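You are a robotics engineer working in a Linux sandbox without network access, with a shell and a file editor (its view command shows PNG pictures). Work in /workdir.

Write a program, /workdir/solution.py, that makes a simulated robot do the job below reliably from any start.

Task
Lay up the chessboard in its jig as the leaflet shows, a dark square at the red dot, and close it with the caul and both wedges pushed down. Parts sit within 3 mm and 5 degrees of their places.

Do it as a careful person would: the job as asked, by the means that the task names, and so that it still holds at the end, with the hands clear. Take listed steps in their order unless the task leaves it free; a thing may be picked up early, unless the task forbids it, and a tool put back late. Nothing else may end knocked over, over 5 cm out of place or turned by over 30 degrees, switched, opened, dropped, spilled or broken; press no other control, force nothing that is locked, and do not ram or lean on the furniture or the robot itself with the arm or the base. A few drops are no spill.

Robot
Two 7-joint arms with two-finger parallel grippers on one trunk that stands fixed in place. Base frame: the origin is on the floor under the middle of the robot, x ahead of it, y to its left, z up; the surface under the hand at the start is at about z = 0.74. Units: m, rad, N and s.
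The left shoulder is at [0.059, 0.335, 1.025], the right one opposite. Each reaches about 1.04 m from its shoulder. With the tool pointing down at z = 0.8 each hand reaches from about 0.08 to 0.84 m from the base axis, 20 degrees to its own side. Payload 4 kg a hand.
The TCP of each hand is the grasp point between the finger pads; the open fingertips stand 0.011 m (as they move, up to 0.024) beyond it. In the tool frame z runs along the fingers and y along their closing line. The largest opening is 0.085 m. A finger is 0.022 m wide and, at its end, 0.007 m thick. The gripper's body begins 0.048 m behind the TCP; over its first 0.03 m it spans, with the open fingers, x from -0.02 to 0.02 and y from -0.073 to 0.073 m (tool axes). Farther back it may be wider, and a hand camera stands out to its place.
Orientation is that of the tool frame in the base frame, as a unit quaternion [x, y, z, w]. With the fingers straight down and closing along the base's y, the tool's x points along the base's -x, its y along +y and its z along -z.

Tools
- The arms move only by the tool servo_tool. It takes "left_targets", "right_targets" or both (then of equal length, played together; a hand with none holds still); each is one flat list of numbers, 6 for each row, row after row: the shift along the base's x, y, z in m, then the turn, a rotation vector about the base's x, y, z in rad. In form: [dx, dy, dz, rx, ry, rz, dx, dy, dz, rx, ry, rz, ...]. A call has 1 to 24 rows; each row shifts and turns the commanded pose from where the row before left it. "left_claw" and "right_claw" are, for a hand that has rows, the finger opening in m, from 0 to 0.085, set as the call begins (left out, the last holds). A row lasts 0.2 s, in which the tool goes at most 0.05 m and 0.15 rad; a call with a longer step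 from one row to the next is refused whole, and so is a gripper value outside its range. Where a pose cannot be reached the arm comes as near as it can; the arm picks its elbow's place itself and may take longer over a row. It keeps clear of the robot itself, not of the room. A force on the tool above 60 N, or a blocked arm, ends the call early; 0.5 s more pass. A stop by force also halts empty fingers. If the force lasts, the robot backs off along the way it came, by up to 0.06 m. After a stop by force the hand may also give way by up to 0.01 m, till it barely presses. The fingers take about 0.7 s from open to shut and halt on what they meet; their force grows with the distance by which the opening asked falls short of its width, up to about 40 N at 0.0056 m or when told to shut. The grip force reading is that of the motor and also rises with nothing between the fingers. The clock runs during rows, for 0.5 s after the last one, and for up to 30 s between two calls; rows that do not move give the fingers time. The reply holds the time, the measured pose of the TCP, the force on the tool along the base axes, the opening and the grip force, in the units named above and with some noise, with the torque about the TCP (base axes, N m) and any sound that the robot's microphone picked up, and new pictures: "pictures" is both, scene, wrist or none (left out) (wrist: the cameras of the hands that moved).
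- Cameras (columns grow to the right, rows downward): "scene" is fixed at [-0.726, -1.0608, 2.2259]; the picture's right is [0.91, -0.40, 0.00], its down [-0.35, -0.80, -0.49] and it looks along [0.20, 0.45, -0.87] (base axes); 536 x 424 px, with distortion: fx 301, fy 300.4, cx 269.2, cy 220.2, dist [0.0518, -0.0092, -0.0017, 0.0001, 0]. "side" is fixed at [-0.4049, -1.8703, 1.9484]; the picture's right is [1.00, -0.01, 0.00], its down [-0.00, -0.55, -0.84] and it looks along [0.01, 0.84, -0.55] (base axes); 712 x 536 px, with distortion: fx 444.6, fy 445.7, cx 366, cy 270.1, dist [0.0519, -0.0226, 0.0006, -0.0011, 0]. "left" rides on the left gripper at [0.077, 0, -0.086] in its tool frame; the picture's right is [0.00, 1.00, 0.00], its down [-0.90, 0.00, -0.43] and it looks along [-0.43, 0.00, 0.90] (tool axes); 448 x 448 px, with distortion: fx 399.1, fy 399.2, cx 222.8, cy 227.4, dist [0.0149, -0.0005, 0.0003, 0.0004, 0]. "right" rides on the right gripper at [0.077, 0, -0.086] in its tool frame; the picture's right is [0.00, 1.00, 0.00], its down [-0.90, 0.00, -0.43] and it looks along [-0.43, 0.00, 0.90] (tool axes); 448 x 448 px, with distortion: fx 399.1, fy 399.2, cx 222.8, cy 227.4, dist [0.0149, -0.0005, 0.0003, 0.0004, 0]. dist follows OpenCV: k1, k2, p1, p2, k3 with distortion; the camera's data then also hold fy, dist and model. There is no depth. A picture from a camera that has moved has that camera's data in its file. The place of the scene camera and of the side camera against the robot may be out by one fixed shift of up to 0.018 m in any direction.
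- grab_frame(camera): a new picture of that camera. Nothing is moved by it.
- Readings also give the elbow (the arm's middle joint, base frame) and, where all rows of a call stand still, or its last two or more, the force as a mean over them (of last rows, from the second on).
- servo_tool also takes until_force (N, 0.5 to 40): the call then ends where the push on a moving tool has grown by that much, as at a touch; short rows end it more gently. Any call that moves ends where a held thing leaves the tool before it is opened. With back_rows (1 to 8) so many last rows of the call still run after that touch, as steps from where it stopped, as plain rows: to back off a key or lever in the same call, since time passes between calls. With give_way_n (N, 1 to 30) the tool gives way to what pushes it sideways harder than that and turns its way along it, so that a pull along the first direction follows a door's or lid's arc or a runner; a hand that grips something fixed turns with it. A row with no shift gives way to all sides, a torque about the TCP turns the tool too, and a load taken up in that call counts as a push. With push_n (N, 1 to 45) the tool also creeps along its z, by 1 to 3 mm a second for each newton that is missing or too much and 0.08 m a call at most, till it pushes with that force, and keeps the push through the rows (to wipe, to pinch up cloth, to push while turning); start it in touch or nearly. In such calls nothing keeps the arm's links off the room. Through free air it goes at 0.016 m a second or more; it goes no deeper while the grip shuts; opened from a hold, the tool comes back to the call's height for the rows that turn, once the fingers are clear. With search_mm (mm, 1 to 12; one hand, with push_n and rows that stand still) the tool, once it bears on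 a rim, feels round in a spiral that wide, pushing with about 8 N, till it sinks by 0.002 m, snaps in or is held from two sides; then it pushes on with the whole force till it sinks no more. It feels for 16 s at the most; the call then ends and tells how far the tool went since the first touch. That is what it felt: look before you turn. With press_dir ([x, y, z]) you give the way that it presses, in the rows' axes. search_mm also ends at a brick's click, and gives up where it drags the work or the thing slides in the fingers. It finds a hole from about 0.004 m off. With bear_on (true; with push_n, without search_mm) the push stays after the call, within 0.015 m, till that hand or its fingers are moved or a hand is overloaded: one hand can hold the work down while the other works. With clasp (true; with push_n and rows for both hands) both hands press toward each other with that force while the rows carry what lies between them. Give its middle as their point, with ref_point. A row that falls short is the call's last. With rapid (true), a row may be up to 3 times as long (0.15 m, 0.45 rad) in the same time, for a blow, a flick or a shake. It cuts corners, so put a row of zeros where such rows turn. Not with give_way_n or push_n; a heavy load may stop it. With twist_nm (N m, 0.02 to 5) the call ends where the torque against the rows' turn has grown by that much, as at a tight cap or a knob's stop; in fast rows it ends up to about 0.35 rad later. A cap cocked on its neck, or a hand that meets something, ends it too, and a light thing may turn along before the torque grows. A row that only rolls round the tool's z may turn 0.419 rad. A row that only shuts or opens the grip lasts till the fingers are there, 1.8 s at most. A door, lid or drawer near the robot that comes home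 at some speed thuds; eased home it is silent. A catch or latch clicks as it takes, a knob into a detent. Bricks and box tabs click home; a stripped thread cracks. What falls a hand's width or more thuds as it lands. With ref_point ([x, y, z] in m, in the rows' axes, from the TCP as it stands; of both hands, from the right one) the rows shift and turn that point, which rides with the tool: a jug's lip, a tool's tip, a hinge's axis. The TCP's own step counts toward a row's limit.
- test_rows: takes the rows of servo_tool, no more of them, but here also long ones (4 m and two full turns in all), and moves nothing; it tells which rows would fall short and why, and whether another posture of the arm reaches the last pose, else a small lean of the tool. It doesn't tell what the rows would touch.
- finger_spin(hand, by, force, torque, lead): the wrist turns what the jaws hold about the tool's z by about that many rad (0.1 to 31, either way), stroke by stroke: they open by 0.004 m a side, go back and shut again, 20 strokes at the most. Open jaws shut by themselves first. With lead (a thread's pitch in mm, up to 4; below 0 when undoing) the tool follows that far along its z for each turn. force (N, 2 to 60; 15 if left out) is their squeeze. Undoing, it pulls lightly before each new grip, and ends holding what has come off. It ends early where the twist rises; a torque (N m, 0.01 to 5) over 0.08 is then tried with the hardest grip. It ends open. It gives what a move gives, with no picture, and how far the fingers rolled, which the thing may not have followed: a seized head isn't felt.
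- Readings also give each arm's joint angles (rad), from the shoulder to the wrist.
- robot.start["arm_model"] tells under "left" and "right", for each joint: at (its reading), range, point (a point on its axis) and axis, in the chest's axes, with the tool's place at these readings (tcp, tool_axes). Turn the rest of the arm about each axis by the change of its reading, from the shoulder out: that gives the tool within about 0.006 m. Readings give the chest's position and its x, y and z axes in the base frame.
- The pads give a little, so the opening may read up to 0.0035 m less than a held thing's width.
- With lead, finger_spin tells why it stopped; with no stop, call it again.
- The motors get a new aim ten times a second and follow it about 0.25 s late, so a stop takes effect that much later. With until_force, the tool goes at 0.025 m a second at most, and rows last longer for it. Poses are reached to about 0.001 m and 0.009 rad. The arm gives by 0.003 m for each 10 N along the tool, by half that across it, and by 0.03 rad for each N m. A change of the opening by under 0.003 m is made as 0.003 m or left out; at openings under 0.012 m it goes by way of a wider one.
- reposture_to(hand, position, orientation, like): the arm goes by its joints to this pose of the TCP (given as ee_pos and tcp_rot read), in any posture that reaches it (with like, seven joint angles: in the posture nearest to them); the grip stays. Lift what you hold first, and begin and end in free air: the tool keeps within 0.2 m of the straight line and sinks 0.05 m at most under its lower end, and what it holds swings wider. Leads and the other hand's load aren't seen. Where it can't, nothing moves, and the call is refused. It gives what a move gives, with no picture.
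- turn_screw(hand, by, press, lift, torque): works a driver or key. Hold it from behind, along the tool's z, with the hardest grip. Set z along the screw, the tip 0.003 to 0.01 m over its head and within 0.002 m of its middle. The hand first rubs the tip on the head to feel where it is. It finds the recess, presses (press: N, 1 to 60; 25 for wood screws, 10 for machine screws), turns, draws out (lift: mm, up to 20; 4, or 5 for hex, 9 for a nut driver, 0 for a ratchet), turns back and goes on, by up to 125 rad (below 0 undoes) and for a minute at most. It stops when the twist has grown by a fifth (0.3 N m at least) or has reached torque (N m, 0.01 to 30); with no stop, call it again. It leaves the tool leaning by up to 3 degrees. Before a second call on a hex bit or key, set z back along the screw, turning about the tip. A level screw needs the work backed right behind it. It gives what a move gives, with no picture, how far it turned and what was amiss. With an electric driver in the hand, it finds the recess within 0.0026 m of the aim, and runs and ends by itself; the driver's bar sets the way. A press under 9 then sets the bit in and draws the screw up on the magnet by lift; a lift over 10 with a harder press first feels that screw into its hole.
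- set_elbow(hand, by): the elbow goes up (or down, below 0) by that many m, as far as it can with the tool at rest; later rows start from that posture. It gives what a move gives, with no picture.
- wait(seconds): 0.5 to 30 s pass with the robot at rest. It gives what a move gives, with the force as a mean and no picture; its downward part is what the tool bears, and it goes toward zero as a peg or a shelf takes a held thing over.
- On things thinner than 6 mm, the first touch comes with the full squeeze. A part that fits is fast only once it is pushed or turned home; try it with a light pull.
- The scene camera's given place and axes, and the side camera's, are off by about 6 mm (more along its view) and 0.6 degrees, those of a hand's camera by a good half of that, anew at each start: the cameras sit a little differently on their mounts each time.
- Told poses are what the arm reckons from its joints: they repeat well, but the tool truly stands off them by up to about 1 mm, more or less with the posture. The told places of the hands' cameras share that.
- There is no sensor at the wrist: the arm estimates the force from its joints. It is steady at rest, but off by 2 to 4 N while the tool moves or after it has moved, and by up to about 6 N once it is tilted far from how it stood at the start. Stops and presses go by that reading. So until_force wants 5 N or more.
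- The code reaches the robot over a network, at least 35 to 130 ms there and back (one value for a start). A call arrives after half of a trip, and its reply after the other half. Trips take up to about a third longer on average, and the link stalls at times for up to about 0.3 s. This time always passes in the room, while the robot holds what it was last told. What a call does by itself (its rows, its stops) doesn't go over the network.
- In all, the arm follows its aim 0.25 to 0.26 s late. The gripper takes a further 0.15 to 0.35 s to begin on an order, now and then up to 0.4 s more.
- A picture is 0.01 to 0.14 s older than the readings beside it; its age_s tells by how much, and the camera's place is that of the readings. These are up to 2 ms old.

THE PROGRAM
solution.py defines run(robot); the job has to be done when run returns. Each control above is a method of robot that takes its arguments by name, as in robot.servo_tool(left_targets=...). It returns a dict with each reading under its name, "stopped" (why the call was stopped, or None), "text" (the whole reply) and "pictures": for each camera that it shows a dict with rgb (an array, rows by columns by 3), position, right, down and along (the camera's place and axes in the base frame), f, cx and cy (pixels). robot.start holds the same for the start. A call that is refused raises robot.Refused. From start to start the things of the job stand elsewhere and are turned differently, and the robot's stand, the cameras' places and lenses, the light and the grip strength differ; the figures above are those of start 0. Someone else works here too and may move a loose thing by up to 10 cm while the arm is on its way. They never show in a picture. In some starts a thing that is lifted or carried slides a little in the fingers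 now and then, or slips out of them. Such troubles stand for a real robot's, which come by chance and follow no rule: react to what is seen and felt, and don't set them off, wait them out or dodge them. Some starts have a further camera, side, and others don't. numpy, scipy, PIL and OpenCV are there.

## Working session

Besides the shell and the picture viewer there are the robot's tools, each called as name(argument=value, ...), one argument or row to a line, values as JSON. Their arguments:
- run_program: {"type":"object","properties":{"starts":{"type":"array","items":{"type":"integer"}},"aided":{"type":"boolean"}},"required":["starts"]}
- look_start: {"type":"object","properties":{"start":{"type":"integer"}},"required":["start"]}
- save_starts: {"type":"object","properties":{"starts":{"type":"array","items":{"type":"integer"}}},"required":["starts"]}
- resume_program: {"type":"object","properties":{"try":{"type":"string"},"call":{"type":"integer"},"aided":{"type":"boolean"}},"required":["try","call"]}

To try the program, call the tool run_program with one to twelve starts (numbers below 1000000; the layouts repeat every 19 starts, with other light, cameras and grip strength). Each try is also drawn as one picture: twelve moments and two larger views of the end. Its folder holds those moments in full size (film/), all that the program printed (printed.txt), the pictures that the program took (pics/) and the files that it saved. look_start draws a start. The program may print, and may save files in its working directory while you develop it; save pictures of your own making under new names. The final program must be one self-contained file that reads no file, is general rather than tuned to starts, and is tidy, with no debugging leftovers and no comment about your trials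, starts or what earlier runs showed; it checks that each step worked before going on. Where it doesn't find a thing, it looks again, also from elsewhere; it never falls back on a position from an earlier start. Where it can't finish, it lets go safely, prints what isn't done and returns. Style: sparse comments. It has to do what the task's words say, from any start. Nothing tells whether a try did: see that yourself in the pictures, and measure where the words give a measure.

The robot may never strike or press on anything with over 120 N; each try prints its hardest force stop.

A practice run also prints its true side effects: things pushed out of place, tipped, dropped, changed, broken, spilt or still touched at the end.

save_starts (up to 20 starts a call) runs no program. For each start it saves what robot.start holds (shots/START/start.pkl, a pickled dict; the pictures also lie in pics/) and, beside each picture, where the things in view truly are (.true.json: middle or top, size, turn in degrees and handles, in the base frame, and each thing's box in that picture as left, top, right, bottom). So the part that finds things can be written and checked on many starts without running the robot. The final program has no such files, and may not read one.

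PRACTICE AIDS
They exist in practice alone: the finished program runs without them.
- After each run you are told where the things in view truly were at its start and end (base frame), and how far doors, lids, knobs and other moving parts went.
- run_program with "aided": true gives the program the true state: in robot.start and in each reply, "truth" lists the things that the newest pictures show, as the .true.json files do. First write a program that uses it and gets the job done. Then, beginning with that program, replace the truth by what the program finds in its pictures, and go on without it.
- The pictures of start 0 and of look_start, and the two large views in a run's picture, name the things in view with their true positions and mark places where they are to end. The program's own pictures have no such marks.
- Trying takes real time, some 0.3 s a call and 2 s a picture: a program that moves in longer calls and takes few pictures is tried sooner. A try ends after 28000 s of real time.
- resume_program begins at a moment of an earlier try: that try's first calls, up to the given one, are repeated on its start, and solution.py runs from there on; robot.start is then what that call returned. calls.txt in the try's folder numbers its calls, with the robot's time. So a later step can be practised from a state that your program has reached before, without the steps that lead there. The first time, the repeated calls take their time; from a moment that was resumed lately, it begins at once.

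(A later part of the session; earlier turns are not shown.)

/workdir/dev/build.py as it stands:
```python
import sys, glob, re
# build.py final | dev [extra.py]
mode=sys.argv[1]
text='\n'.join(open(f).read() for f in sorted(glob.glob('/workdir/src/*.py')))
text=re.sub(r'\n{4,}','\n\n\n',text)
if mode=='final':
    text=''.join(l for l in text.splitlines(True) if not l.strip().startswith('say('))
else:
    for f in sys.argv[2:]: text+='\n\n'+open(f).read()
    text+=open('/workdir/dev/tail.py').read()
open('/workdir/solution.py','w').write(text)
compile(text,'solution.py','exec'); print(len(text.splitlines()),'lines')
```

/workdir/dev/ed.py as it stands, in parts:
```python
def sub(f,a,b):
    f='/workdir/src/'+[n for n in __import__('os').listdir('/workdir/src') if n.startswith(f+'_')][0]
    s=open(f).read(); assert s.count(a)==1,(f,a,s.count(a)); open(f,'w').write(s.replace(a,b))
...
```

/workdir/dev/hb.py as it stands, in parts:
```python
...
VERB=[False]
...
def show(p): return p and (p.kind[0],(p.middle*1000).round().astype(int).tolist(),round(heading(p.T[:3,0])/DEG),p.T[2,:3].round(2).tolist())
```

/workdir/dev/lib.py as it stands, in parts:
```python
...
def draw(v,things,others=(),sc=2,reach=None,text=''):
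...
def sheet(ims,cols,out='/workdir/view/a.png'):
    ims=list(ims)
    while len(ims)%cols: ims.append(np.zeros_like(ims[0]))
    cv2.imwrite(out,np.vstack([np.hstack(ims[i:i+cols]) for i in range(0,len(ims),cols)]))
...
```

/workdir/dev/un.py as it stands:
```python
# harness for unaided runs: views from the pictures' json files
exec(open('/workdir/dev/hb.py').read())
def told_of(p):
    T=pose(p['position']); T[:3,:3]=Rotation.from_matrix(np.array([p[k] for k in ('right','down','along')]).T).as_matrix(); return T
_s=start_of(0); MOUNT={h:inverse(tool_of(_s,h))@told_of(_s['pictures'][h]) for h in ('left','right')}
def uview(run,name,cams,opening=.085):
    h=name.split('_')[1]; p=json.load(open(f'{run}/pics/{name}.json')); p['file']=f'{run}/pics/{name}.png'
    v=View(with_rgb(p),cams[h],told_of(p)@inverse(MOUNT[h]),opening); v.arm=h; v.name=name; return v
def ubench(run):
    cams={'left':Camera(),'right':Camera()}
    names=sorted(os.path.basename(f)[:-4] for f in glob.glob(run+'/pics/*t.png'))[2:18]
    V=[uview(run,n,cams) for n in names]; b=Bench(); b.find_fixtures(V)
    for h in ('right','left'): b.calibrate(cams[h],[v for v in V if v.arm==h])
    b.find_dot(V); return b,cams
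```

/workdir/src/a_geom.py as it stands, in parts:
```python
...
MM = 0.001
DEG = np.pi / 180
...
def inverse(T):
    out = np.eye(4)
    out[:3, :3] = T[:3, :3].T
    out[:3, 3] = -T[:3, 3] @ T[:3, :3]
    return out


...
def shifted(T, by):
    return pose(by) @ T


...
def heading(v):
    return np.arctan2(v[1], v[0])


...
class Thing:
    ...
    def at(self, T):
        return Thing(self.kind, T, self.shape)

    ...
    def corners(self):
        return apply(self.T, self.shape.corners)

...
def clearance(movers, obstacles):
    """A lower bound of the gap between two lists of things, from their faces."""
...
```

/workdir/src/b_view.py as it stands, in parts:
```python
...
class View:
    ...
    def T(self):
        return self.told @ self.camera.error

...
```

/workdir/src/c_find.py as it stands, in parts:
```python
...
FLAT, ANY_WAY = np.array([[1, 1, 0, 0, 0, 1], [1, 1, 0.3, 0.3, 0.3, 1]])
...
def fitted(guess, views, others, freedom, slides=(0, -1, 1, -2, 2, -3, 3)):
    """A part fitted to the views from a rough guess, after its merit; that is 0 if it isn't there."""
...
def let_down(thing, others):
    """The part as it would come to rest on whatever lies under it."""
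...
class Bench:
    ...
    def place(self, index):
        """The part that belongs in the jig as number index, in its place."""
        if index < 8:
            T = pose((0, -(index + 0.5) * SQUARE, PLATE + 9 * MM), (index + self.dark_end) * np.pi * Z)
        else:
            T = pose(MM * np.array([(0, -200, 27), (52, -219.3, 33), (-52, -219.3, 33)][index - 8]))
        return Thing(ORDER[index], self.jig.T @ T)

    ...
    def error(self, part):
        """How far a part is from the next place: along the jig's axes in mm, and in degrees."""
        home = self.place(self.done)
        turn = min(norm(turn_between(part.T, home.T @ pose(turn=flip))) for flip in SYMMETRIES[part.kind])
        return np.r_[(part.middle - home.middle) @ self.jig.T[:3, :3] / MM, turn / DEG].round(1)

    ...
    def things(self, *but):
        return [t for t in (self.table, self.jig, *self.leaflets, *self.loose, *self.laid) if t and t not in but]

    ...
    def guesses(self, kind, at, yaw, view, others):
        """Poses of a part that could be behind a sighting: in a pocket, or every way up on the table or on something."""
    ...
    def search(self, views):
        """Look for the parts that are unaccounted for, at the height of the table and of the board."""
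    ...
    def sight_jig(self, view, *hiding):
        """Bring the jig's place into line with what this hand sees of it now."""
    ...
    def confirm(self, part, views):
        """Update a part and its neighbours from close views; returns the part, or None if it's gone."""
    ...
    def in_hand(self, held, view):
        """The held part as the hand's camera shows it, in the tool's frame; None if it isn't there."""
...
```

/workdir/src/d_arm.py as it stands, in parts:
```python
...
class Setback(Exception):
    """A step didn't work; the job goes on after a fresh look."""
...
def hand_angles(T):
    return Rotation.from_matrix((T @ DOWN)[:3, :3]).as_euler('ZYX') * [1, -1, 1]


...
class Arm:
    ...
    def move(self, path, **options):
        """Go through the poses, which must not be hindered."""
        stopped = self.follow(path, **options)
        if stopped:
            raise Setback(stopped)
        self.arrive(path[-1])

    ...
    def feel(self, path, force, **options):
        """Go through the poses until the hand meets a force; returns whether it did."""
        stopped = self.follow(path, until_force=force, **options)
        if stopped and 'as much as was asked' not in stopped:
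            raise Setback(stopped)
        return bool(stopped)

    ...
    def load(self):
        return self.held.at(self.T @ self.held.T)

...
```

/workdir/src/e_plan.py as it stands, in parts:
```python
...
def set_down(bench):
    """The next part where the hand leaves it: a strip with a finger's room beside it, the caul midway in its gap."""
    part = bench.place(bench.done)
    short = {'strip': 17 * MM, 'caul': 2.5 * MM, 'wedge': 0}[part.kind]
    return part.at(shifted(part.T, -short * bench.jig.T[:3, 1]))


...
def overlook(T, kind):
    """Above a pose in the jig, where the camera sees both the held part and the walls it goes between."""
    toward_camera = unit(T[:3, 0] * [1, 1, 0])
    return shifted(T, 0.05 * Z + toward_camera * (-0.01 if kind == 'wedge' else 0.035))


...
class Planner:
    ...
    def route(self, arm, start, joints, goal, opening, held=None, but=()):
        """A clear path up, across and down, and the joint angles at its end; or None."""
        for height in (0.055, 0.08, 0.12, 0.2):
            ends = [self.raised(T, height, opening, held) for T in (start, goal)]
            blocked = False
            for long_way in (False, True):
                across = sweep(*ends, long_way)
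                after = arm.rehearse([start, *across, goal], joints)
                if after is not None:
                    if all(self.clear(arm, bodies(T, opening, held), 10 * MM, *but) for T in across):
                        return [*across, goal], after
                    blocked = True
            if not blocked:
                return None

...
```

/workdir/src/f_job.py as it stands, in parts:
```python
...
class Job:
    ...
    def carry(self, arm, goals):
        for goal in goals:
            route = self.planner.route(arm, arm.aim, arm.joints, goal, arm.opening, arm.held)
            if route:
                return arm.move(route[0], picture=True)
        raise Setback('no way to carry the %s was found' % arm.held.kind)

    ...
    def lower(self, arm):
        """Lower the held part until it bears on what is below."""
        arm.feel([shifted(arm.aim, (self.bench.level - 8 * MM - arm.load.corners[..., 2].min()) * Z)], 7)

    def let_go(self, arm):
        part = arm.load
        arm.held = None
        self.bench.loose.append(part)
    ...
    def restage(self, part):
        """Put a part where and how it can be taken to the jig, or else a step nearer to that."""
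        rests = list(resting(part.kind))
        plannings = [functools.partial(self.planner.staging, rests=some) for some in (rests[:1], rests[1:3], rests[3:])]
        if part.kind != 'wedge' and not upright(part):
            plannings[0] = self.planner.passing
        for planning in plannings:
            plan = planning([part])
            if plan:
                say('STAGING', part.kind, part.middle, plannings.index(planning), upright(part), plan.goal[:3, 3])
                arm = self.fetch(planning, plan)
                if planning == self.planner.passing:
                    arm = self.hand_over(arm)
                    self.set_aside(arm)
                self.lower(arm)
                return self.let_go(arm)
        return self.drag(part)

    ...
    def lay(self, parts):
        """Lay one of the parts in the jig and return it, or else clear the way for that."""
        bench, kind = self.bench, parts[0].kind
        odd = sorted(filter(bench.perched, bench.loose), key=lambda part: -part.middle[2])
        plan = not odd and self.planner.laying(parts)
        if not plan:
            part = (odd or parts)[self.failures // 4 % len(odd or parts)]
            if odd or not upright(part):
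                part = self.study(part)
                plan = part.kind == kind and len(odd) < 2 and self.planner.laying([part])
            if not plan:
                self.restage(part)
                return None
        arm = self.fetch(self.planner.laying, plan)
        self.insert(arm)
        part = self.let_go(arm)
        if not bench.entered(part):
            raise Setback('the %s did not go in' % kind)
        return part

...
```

View /workdir/view/a.png

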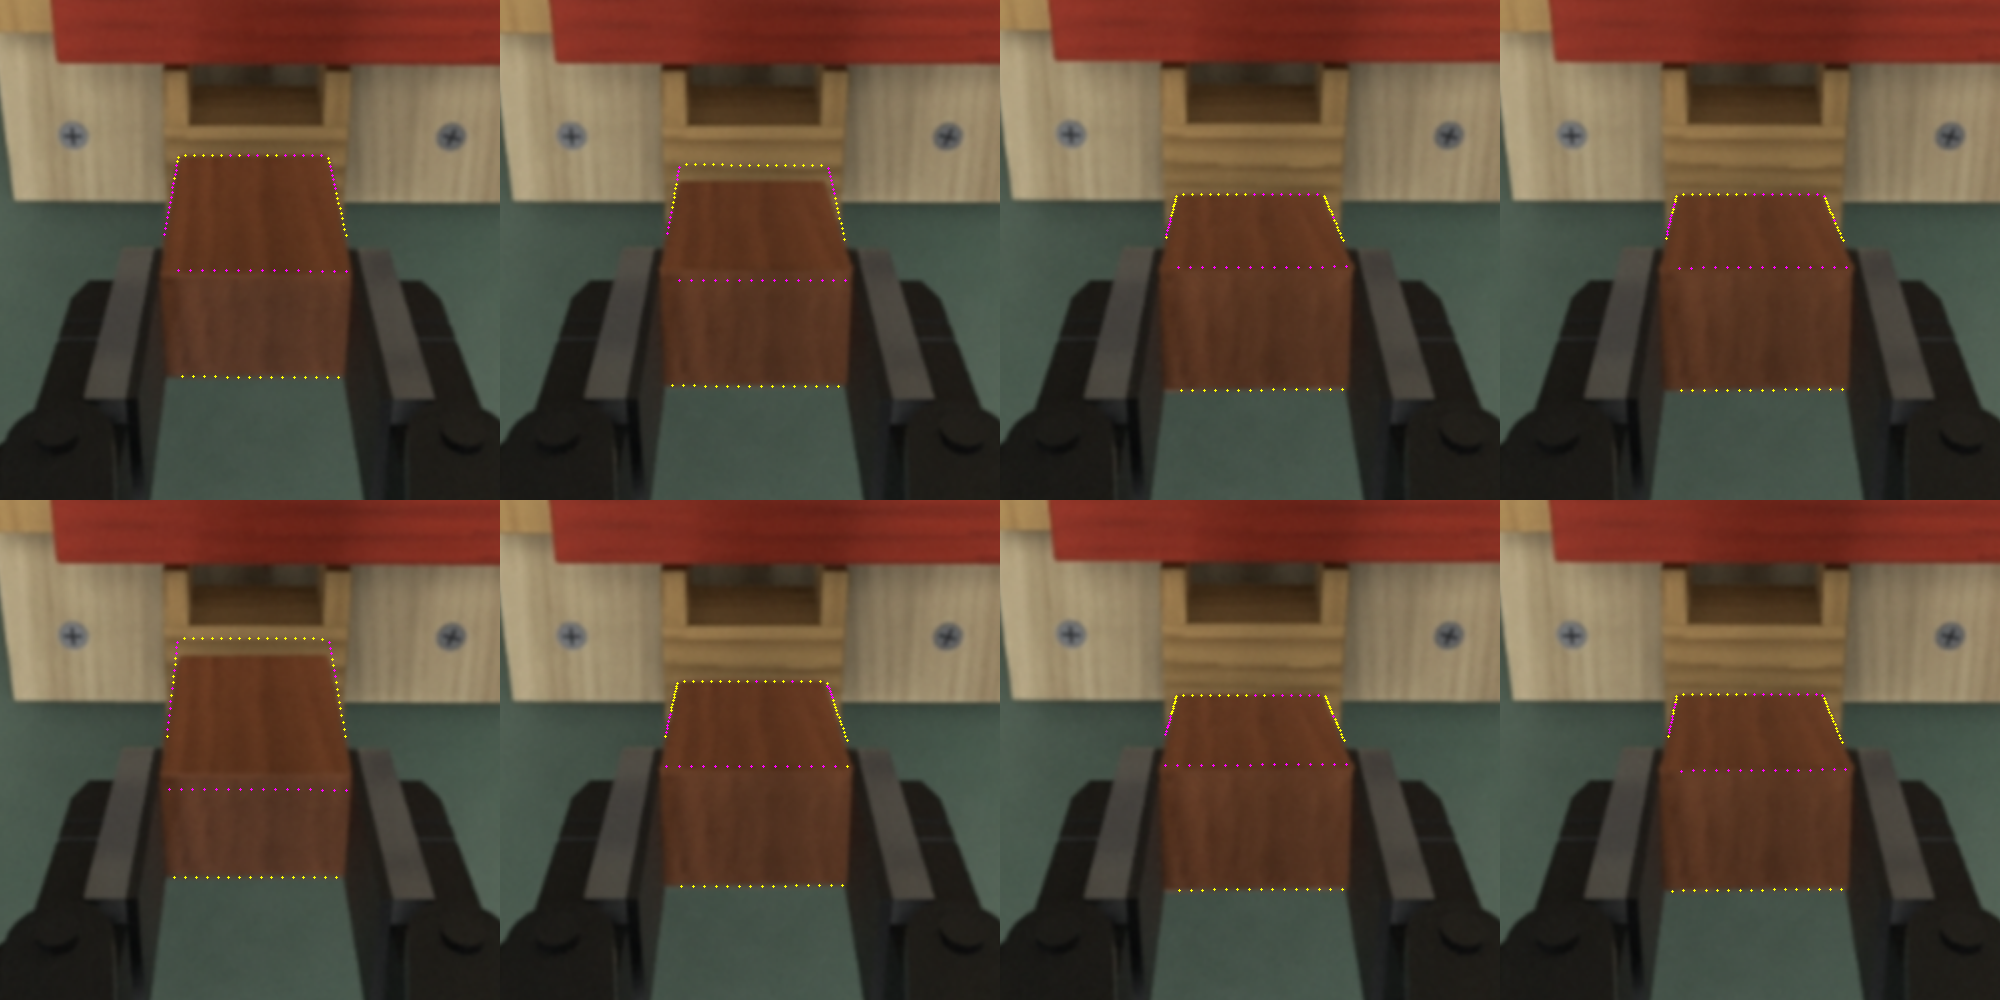

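```bash
cd /workdir && cat > dev/t21.py <<'E'
exec(open('/workdir/dev/un.py').read())
run='/workdir/runs/022_start5265'; b,cams=ubench(run); VERB[0]=True
b.done=8; ims=[]
for names in (['328_left'],['334_left'],['337_right','338_right','340_right'],['343_right'],['345_right'],['365_right']):
    V=[uview(run,n,cams,.085 if n!='345_right' else .03) for n in names]
    part=b.place(8); b.loose=[part]
    got=b.confirm(part,V); print(names,got and b.error(got),got and got.T[2,:3].round(3))
    b.loose=[]
    ims.append(draw(V[0],[got],b.things(),sc=1.5 and 2)[::-1,::-1])
sheet([cv2.resize(i,(640,640),interpolation=cv2.INTER_AREA) for i in ims],3)
E
python dev/t21.py; sed -n 268,290p runs/022_start5265/calls.txt | tr '\n' ';'
```

```text
['328_left'] [-0.2 -0.  -0.   0.1] [-0. -0.  1.]
['334_left'] [-0.4 -0.5 -0.   0.1] [-0. -0.  1.]
['337_right', '338_right', '340_right'] [ 0.8  0.3 -0.   0.2] [ 0. -0.  1.]
['343_right'] [ 0.6  0.8 -0.   0.3] [-0. -0.  1.]
['345_right'] [ 0.7  0.9 -0.   0.2] [-0. -0.  1.]
['365_right'] [ 1.4  0.8 -0.   0.1] [-0. -0.  1.]
268 586.2 s servo_tool;269 587.2 s servo_tool;270 588.2 s servo_tool;271 589.1 s servo_tool;272 591.3 s servo_tool;273 596.8 s servo_tool;274 598.9 s servo_tool;275 600.0 s servo_tool;276 601.0 s servo_tool;277 602.0 s servo_tool;278 603.0 s servo_tool;279 604.6 s servo_tool;280 606.3 s servo_tool;281 607.7 s servo_tool;282 609.1 s servo_tool;283 611.0 s servo_tool;284 613.0 s servo_tool;285 614.6 s servo_tool;286 616.3 s servo_tool;287 618.0 s wait;288 619.0 s servo_tool;289 620.1 s wait;290 621.1 s servo_tool;
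```

View /workdir/view/a.png

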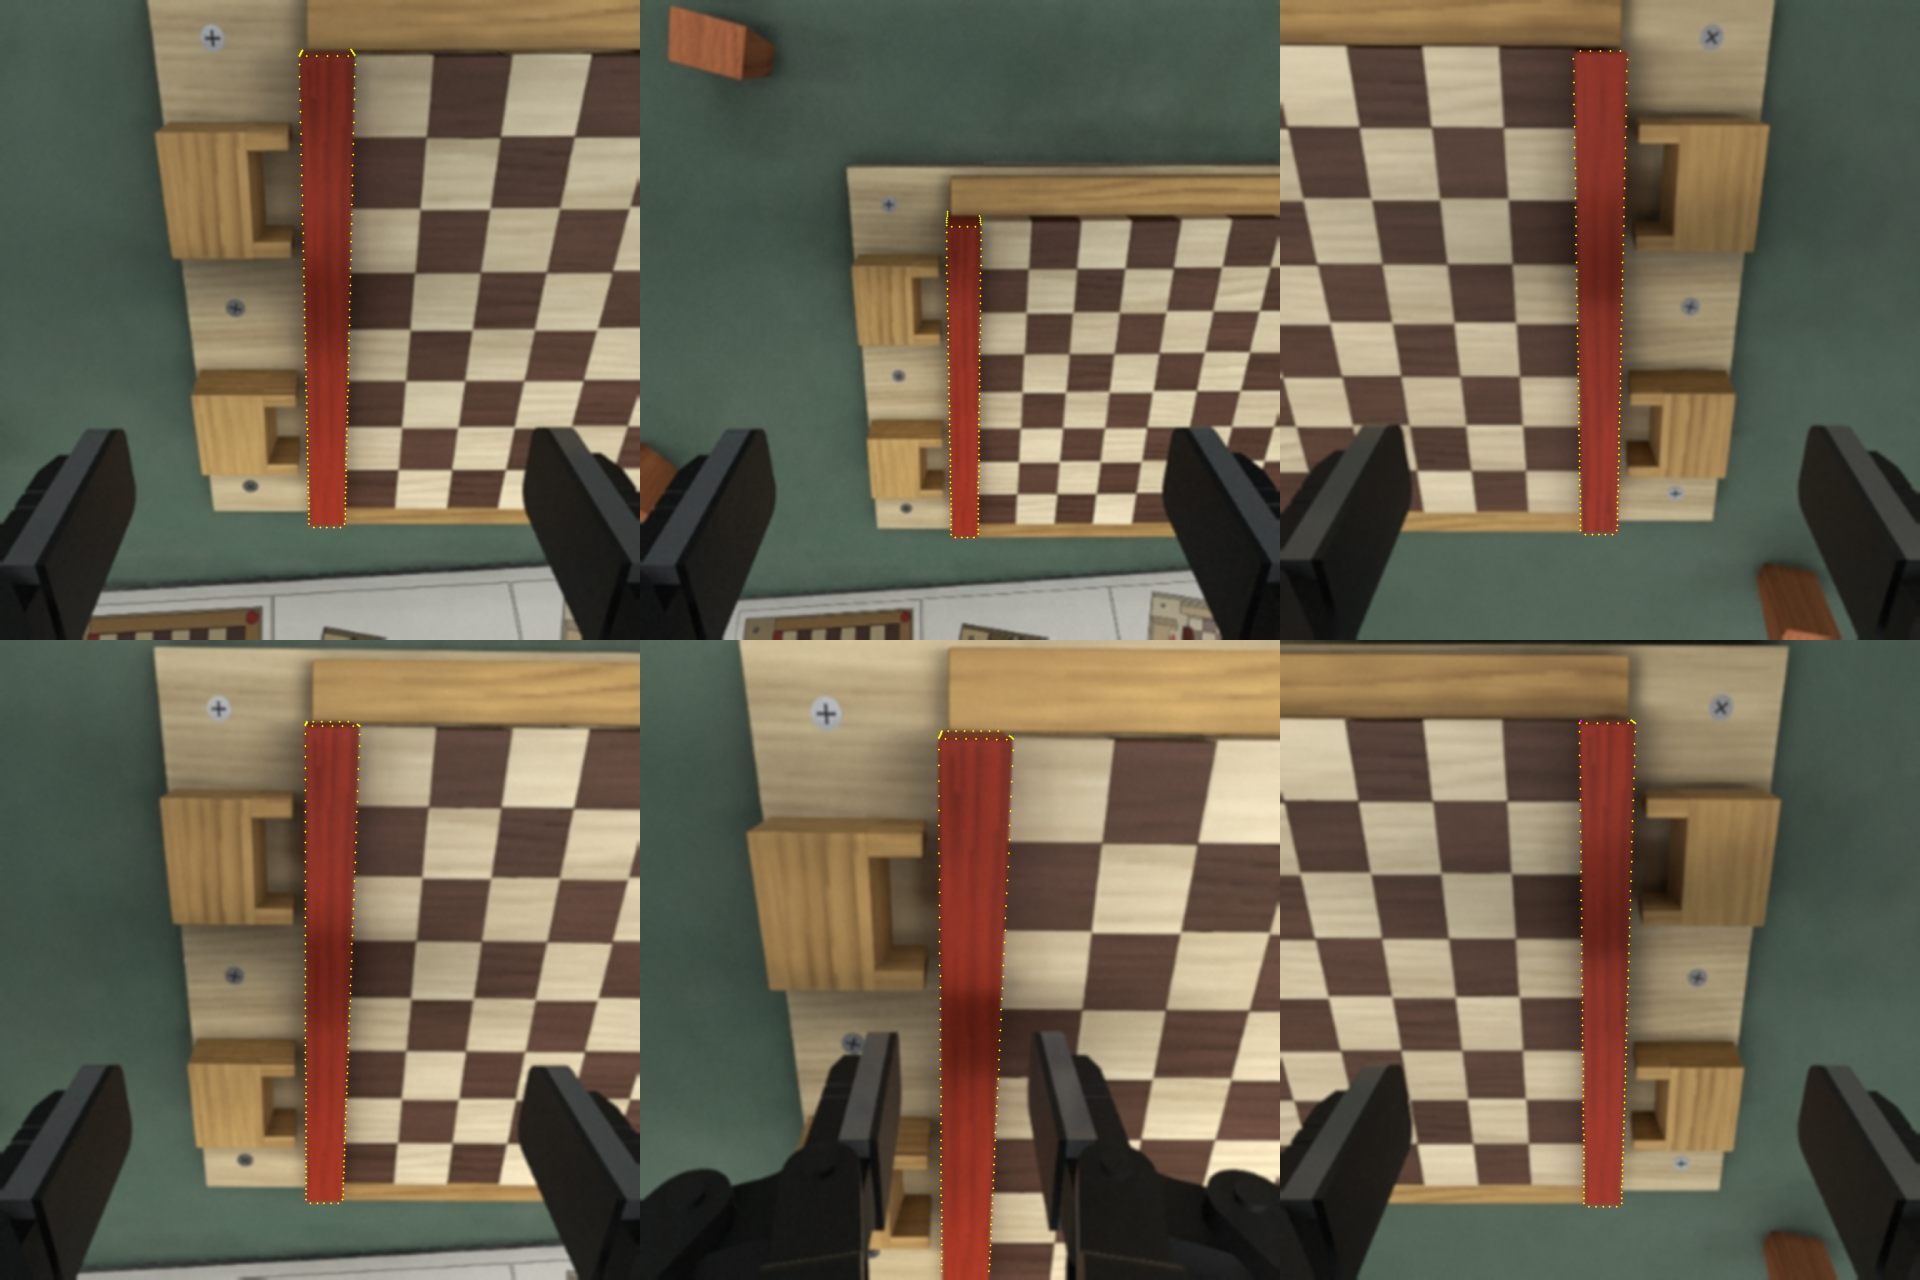

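```bash
cd /workdir && cat > dev/t22.py <<'E'
exec(open('/workdir/dev/un.py').read())
run='/workdir/runs/022_start5265'; b,cams=ubench(run); VERB[0]=True
b.done=8
v=uview(run,'306_left',cams); b.search([v]); c=[p for p in b.loose if p.kind=='caul'][0]; print(show(c))
v2=uview(run,'308_left',cams,.03); T=shifted(v2.tool,-.025*Z); held=c.at(inverse(T)@c.T); b.loose=[]
v3=uview(run,'316_left',cams,.015); got=b.in_hand(held,v3); b.sight_jig(v3,got.at(v3.tool@got.T))
v4=uview(run,'328_left',cams); load=got.at(shifted(v4.tool,-.075*Z)@got.T); print('load',b.error(load),load.T[2,:3], hand_angles(v4.tool)/DEG)
others=b.things()
for g,f in [*b.guesses('caul',load.middle,heading(load.T[:3,0]),v4,others),(load,FLAT),(load,ANY_WAY)]:
    m,p=fitted(g,[v4],others,f); print(b.error(g),round(m),b.error(p),p.T[2,:3].round(3),round(clearance([p],others)*1000,1))
b.loose=[load]; print(b.error(b.confirm(load,[v4])))
E
python dev/t22.py
```

```text
('c', [459, 410, 755], 19, [0.0, 0.0, 1.0])
in hand 0.88 0.88 [2.1 1.1 5.6] [0.3 3.2 0.1]
jig [ 0.5 -0.   0.1 -0.7] 0.93
load [ 0.6 -0.3  4.3  0.8] [-0.0113  0.0072  0.9999] [ 0.0616  3.7288 -0.4195]
[  5.7  -0.3 -12.1   0. ] 11991 [ -0.1   0.1 -12.1   0.2] [ 0. -0.  1.] -12.1
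[-4.2 -0.4  5.1  3.4] 12971 [-0.6  0.3 -0.8  1. ] [ 0.    -0.017  1.   ] -0.9
[ 11.7  -0.2 -19.1  90. ] 9543 [-12.    6.1 -19.1  90. ] [-0. -1. -0.] -12.1
[-5.8 -0.4 11.4 86.6] 0 [-1.6 -6.8  9.6 87.1] [0.031 0.998 0.05 ] -6.5
[ 0.6 -0.3  4.3  0.8] 12078 [-0.8 -0.   4.3  0.8] [-0.011  0.007  1.   ] -0.2
[ 0.6 -0.3  4.3  0.8] 13124 [-0.5  0.3 -1.5  1. ] [-0.007 -0.015  1.   ] -2.3
[-0.8 -0.   4.3  0.8]
```

```bash
cd /workdir && cat dev/ed.py; python - <<'E'
exec(open('dev/ed.py').read())
sub('e',"toward_camera * (-0.01 if kind == 'wedge' else 0.035)","toward_camera * (-0.03 if kind == 'wedge' else 0.035)")
sub('e','''        """A clear path up, across and down, and the joint angles at its end; or None."""
        for height in (0.055, 0.08, 0.12, 0.2):''','''        """A clear path up, across and down, low with a load, and the joint angles at its end; or None."""
        for height in (0.035, 0.055, 0.08, 0.12, 0.2)[0 if held else 1:]:''')
sub('f',"                return arm.move(route[0], picture=True)\n        raise Setback('no way to carry","                return arm.move(route[0], step=0.021, picture=True)\n        raise Setback('no way to carry")
sub('f','''        """Lower the held part until it bears on what is below."""
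        arm.feel([shifted(arm.aim, (self.bench.level - 8 * MM - arm.load.corners[..., 2].min()) * Z)], 7)

    def let_go(self, arm):
        part = arm.load
        arm.held = None''','''        """Lower the held part until it bears on what is below; returns it as it will lie there."""
        arm.feel([shifted(arm.aim, (self.bench.level - 8 * MM - arm.load.corners[..., 2].min()) * Z)], 7)
        return let_down(arm.load, self.bench.things())

    def let_go(self, arm, part):
        arm.held = None''')
sub('f','''                self.lower(arm)
                return self.let_go(arm)''','''                return self.let_go(arm, self.lower(arm))''')
sub('f',"        part = self.let_go(arm)\n","        part = self.let_go(arm, set_down(bench))\n")
sub('f','''            self.lower(arm)
            self.bench.loose.append(arm.load)''','''            self.bench.loose.append(self.lower(arm))''')
E
grep -n "let_go\|self.lower" src/*.py; python dev/build.py dev; sed -n 1,30p dev/mc.py
```

```text
def sub(f,a,b):
    f='/workdir/src/'+[n for n in __import__('os').listdir('/workdir/src') if n.startswith(f+'_')][0]
    s=open(f).read(); assert s.count(a)==1,(f,a,s.count(a)); open(f,'w').write(s.replace(a,b))
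def between(f,a,b,new):
    f='/workdir/src/'+[n for n in __import__('os').listdir('/workdir/src') if n.startswith(f+'_')][0]
    s=open(f).read(); assert s.count(a)==1,(f,a,s.count(a)); i=s.index(a); j=s.index(b,i+1) if b else len(s); open(f,'w').write(s[:i]+new+s[j:])
src/f_job.py:173:    def let_go(self, arm, part):
src/f_job.py:268:                return self.let_go(arm, self.lower(arm))
src/f_job.py:296:        part = self.let_go(arm, set_down(bench))
src/f_job.py:328:            self.bench.loose.append(self.lower(arm))
1620 lines
exec(open("/workdir/dev/t10.py").read().split("\nif __name__")[0])
def clutter_of(n,b):
    f='/workdir/dev/clutter.pkl'; F=pickle.load(open(f,'rb')) if os.path.exists(f) else {}
    if n not in F:
        V,cams=views_of(load_run(glob.glob(f'/workdir/runs/00[78]_start{n+19}')[0]),first=1); b.map_clutter(list(V.values())); F[n]=b.clutter; pickle.dump(F,open(f,'wb'))
    b.clutter=F[n]
def desc(plan):
    t=plan.taking; return '%s p%.0f'%(t.arm.name[0],hand_angles(t.T)[1]/DEG)
def play(b,arms,P,verbose=False):
    out=[]
    while b.done<11:
        kind=ORDER[b.done]; parts=[p for p in b.loose if p.kind==kind]
        plan=P.laying(parts)
        if not plan:
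            for part in parts:
                plan=P.staging([part],list(resting(kind))[:1])
                if plan: break
            out.append(('stage ' if plan else 'NONE ')+'%s%s%d'%(kind[0],part.middle[:2].round(2),heading(part.T[:3,0])/DEG)); b.loose.remove(part); b.done+=1; continue
        b.loose.remove(plan.taking.part); b.done+=1
    return out
if __name__=='__main__':
  for n in map(int,sys.argv[1:]):
    b,arms,P=world(n); clutter_of(n,b); t0=time.time(); print(n,play(b,arms,P),'%.0fs'%(time.time()-t0),flush=True)
```

```bash
cd /workdir && timeout 550 python dev/mc.py $(seq 0 18) 2>&1 | tail -20
```

```text
0 [] 3s
1 ['stage w[ 0.84 -0.47]21'] 6s
2 [] 3s
3 [] 3s
4 [] 4s
5 [] 3s
6 ['stage s[ 0.88 -0.38]-21'] 5s
7 [] 3s
8 [] 3s
9 ['NONE s[ 0.87 -0.46]111'] 4s
10 [] 3s
11 [] 4s
12 [] 4s
13 [] 3s
14 [] 3s
15 [] 3s
16 [] 3s
17 [] 4s
18 ['stage s[0.78 0.26]1'] 5s
```

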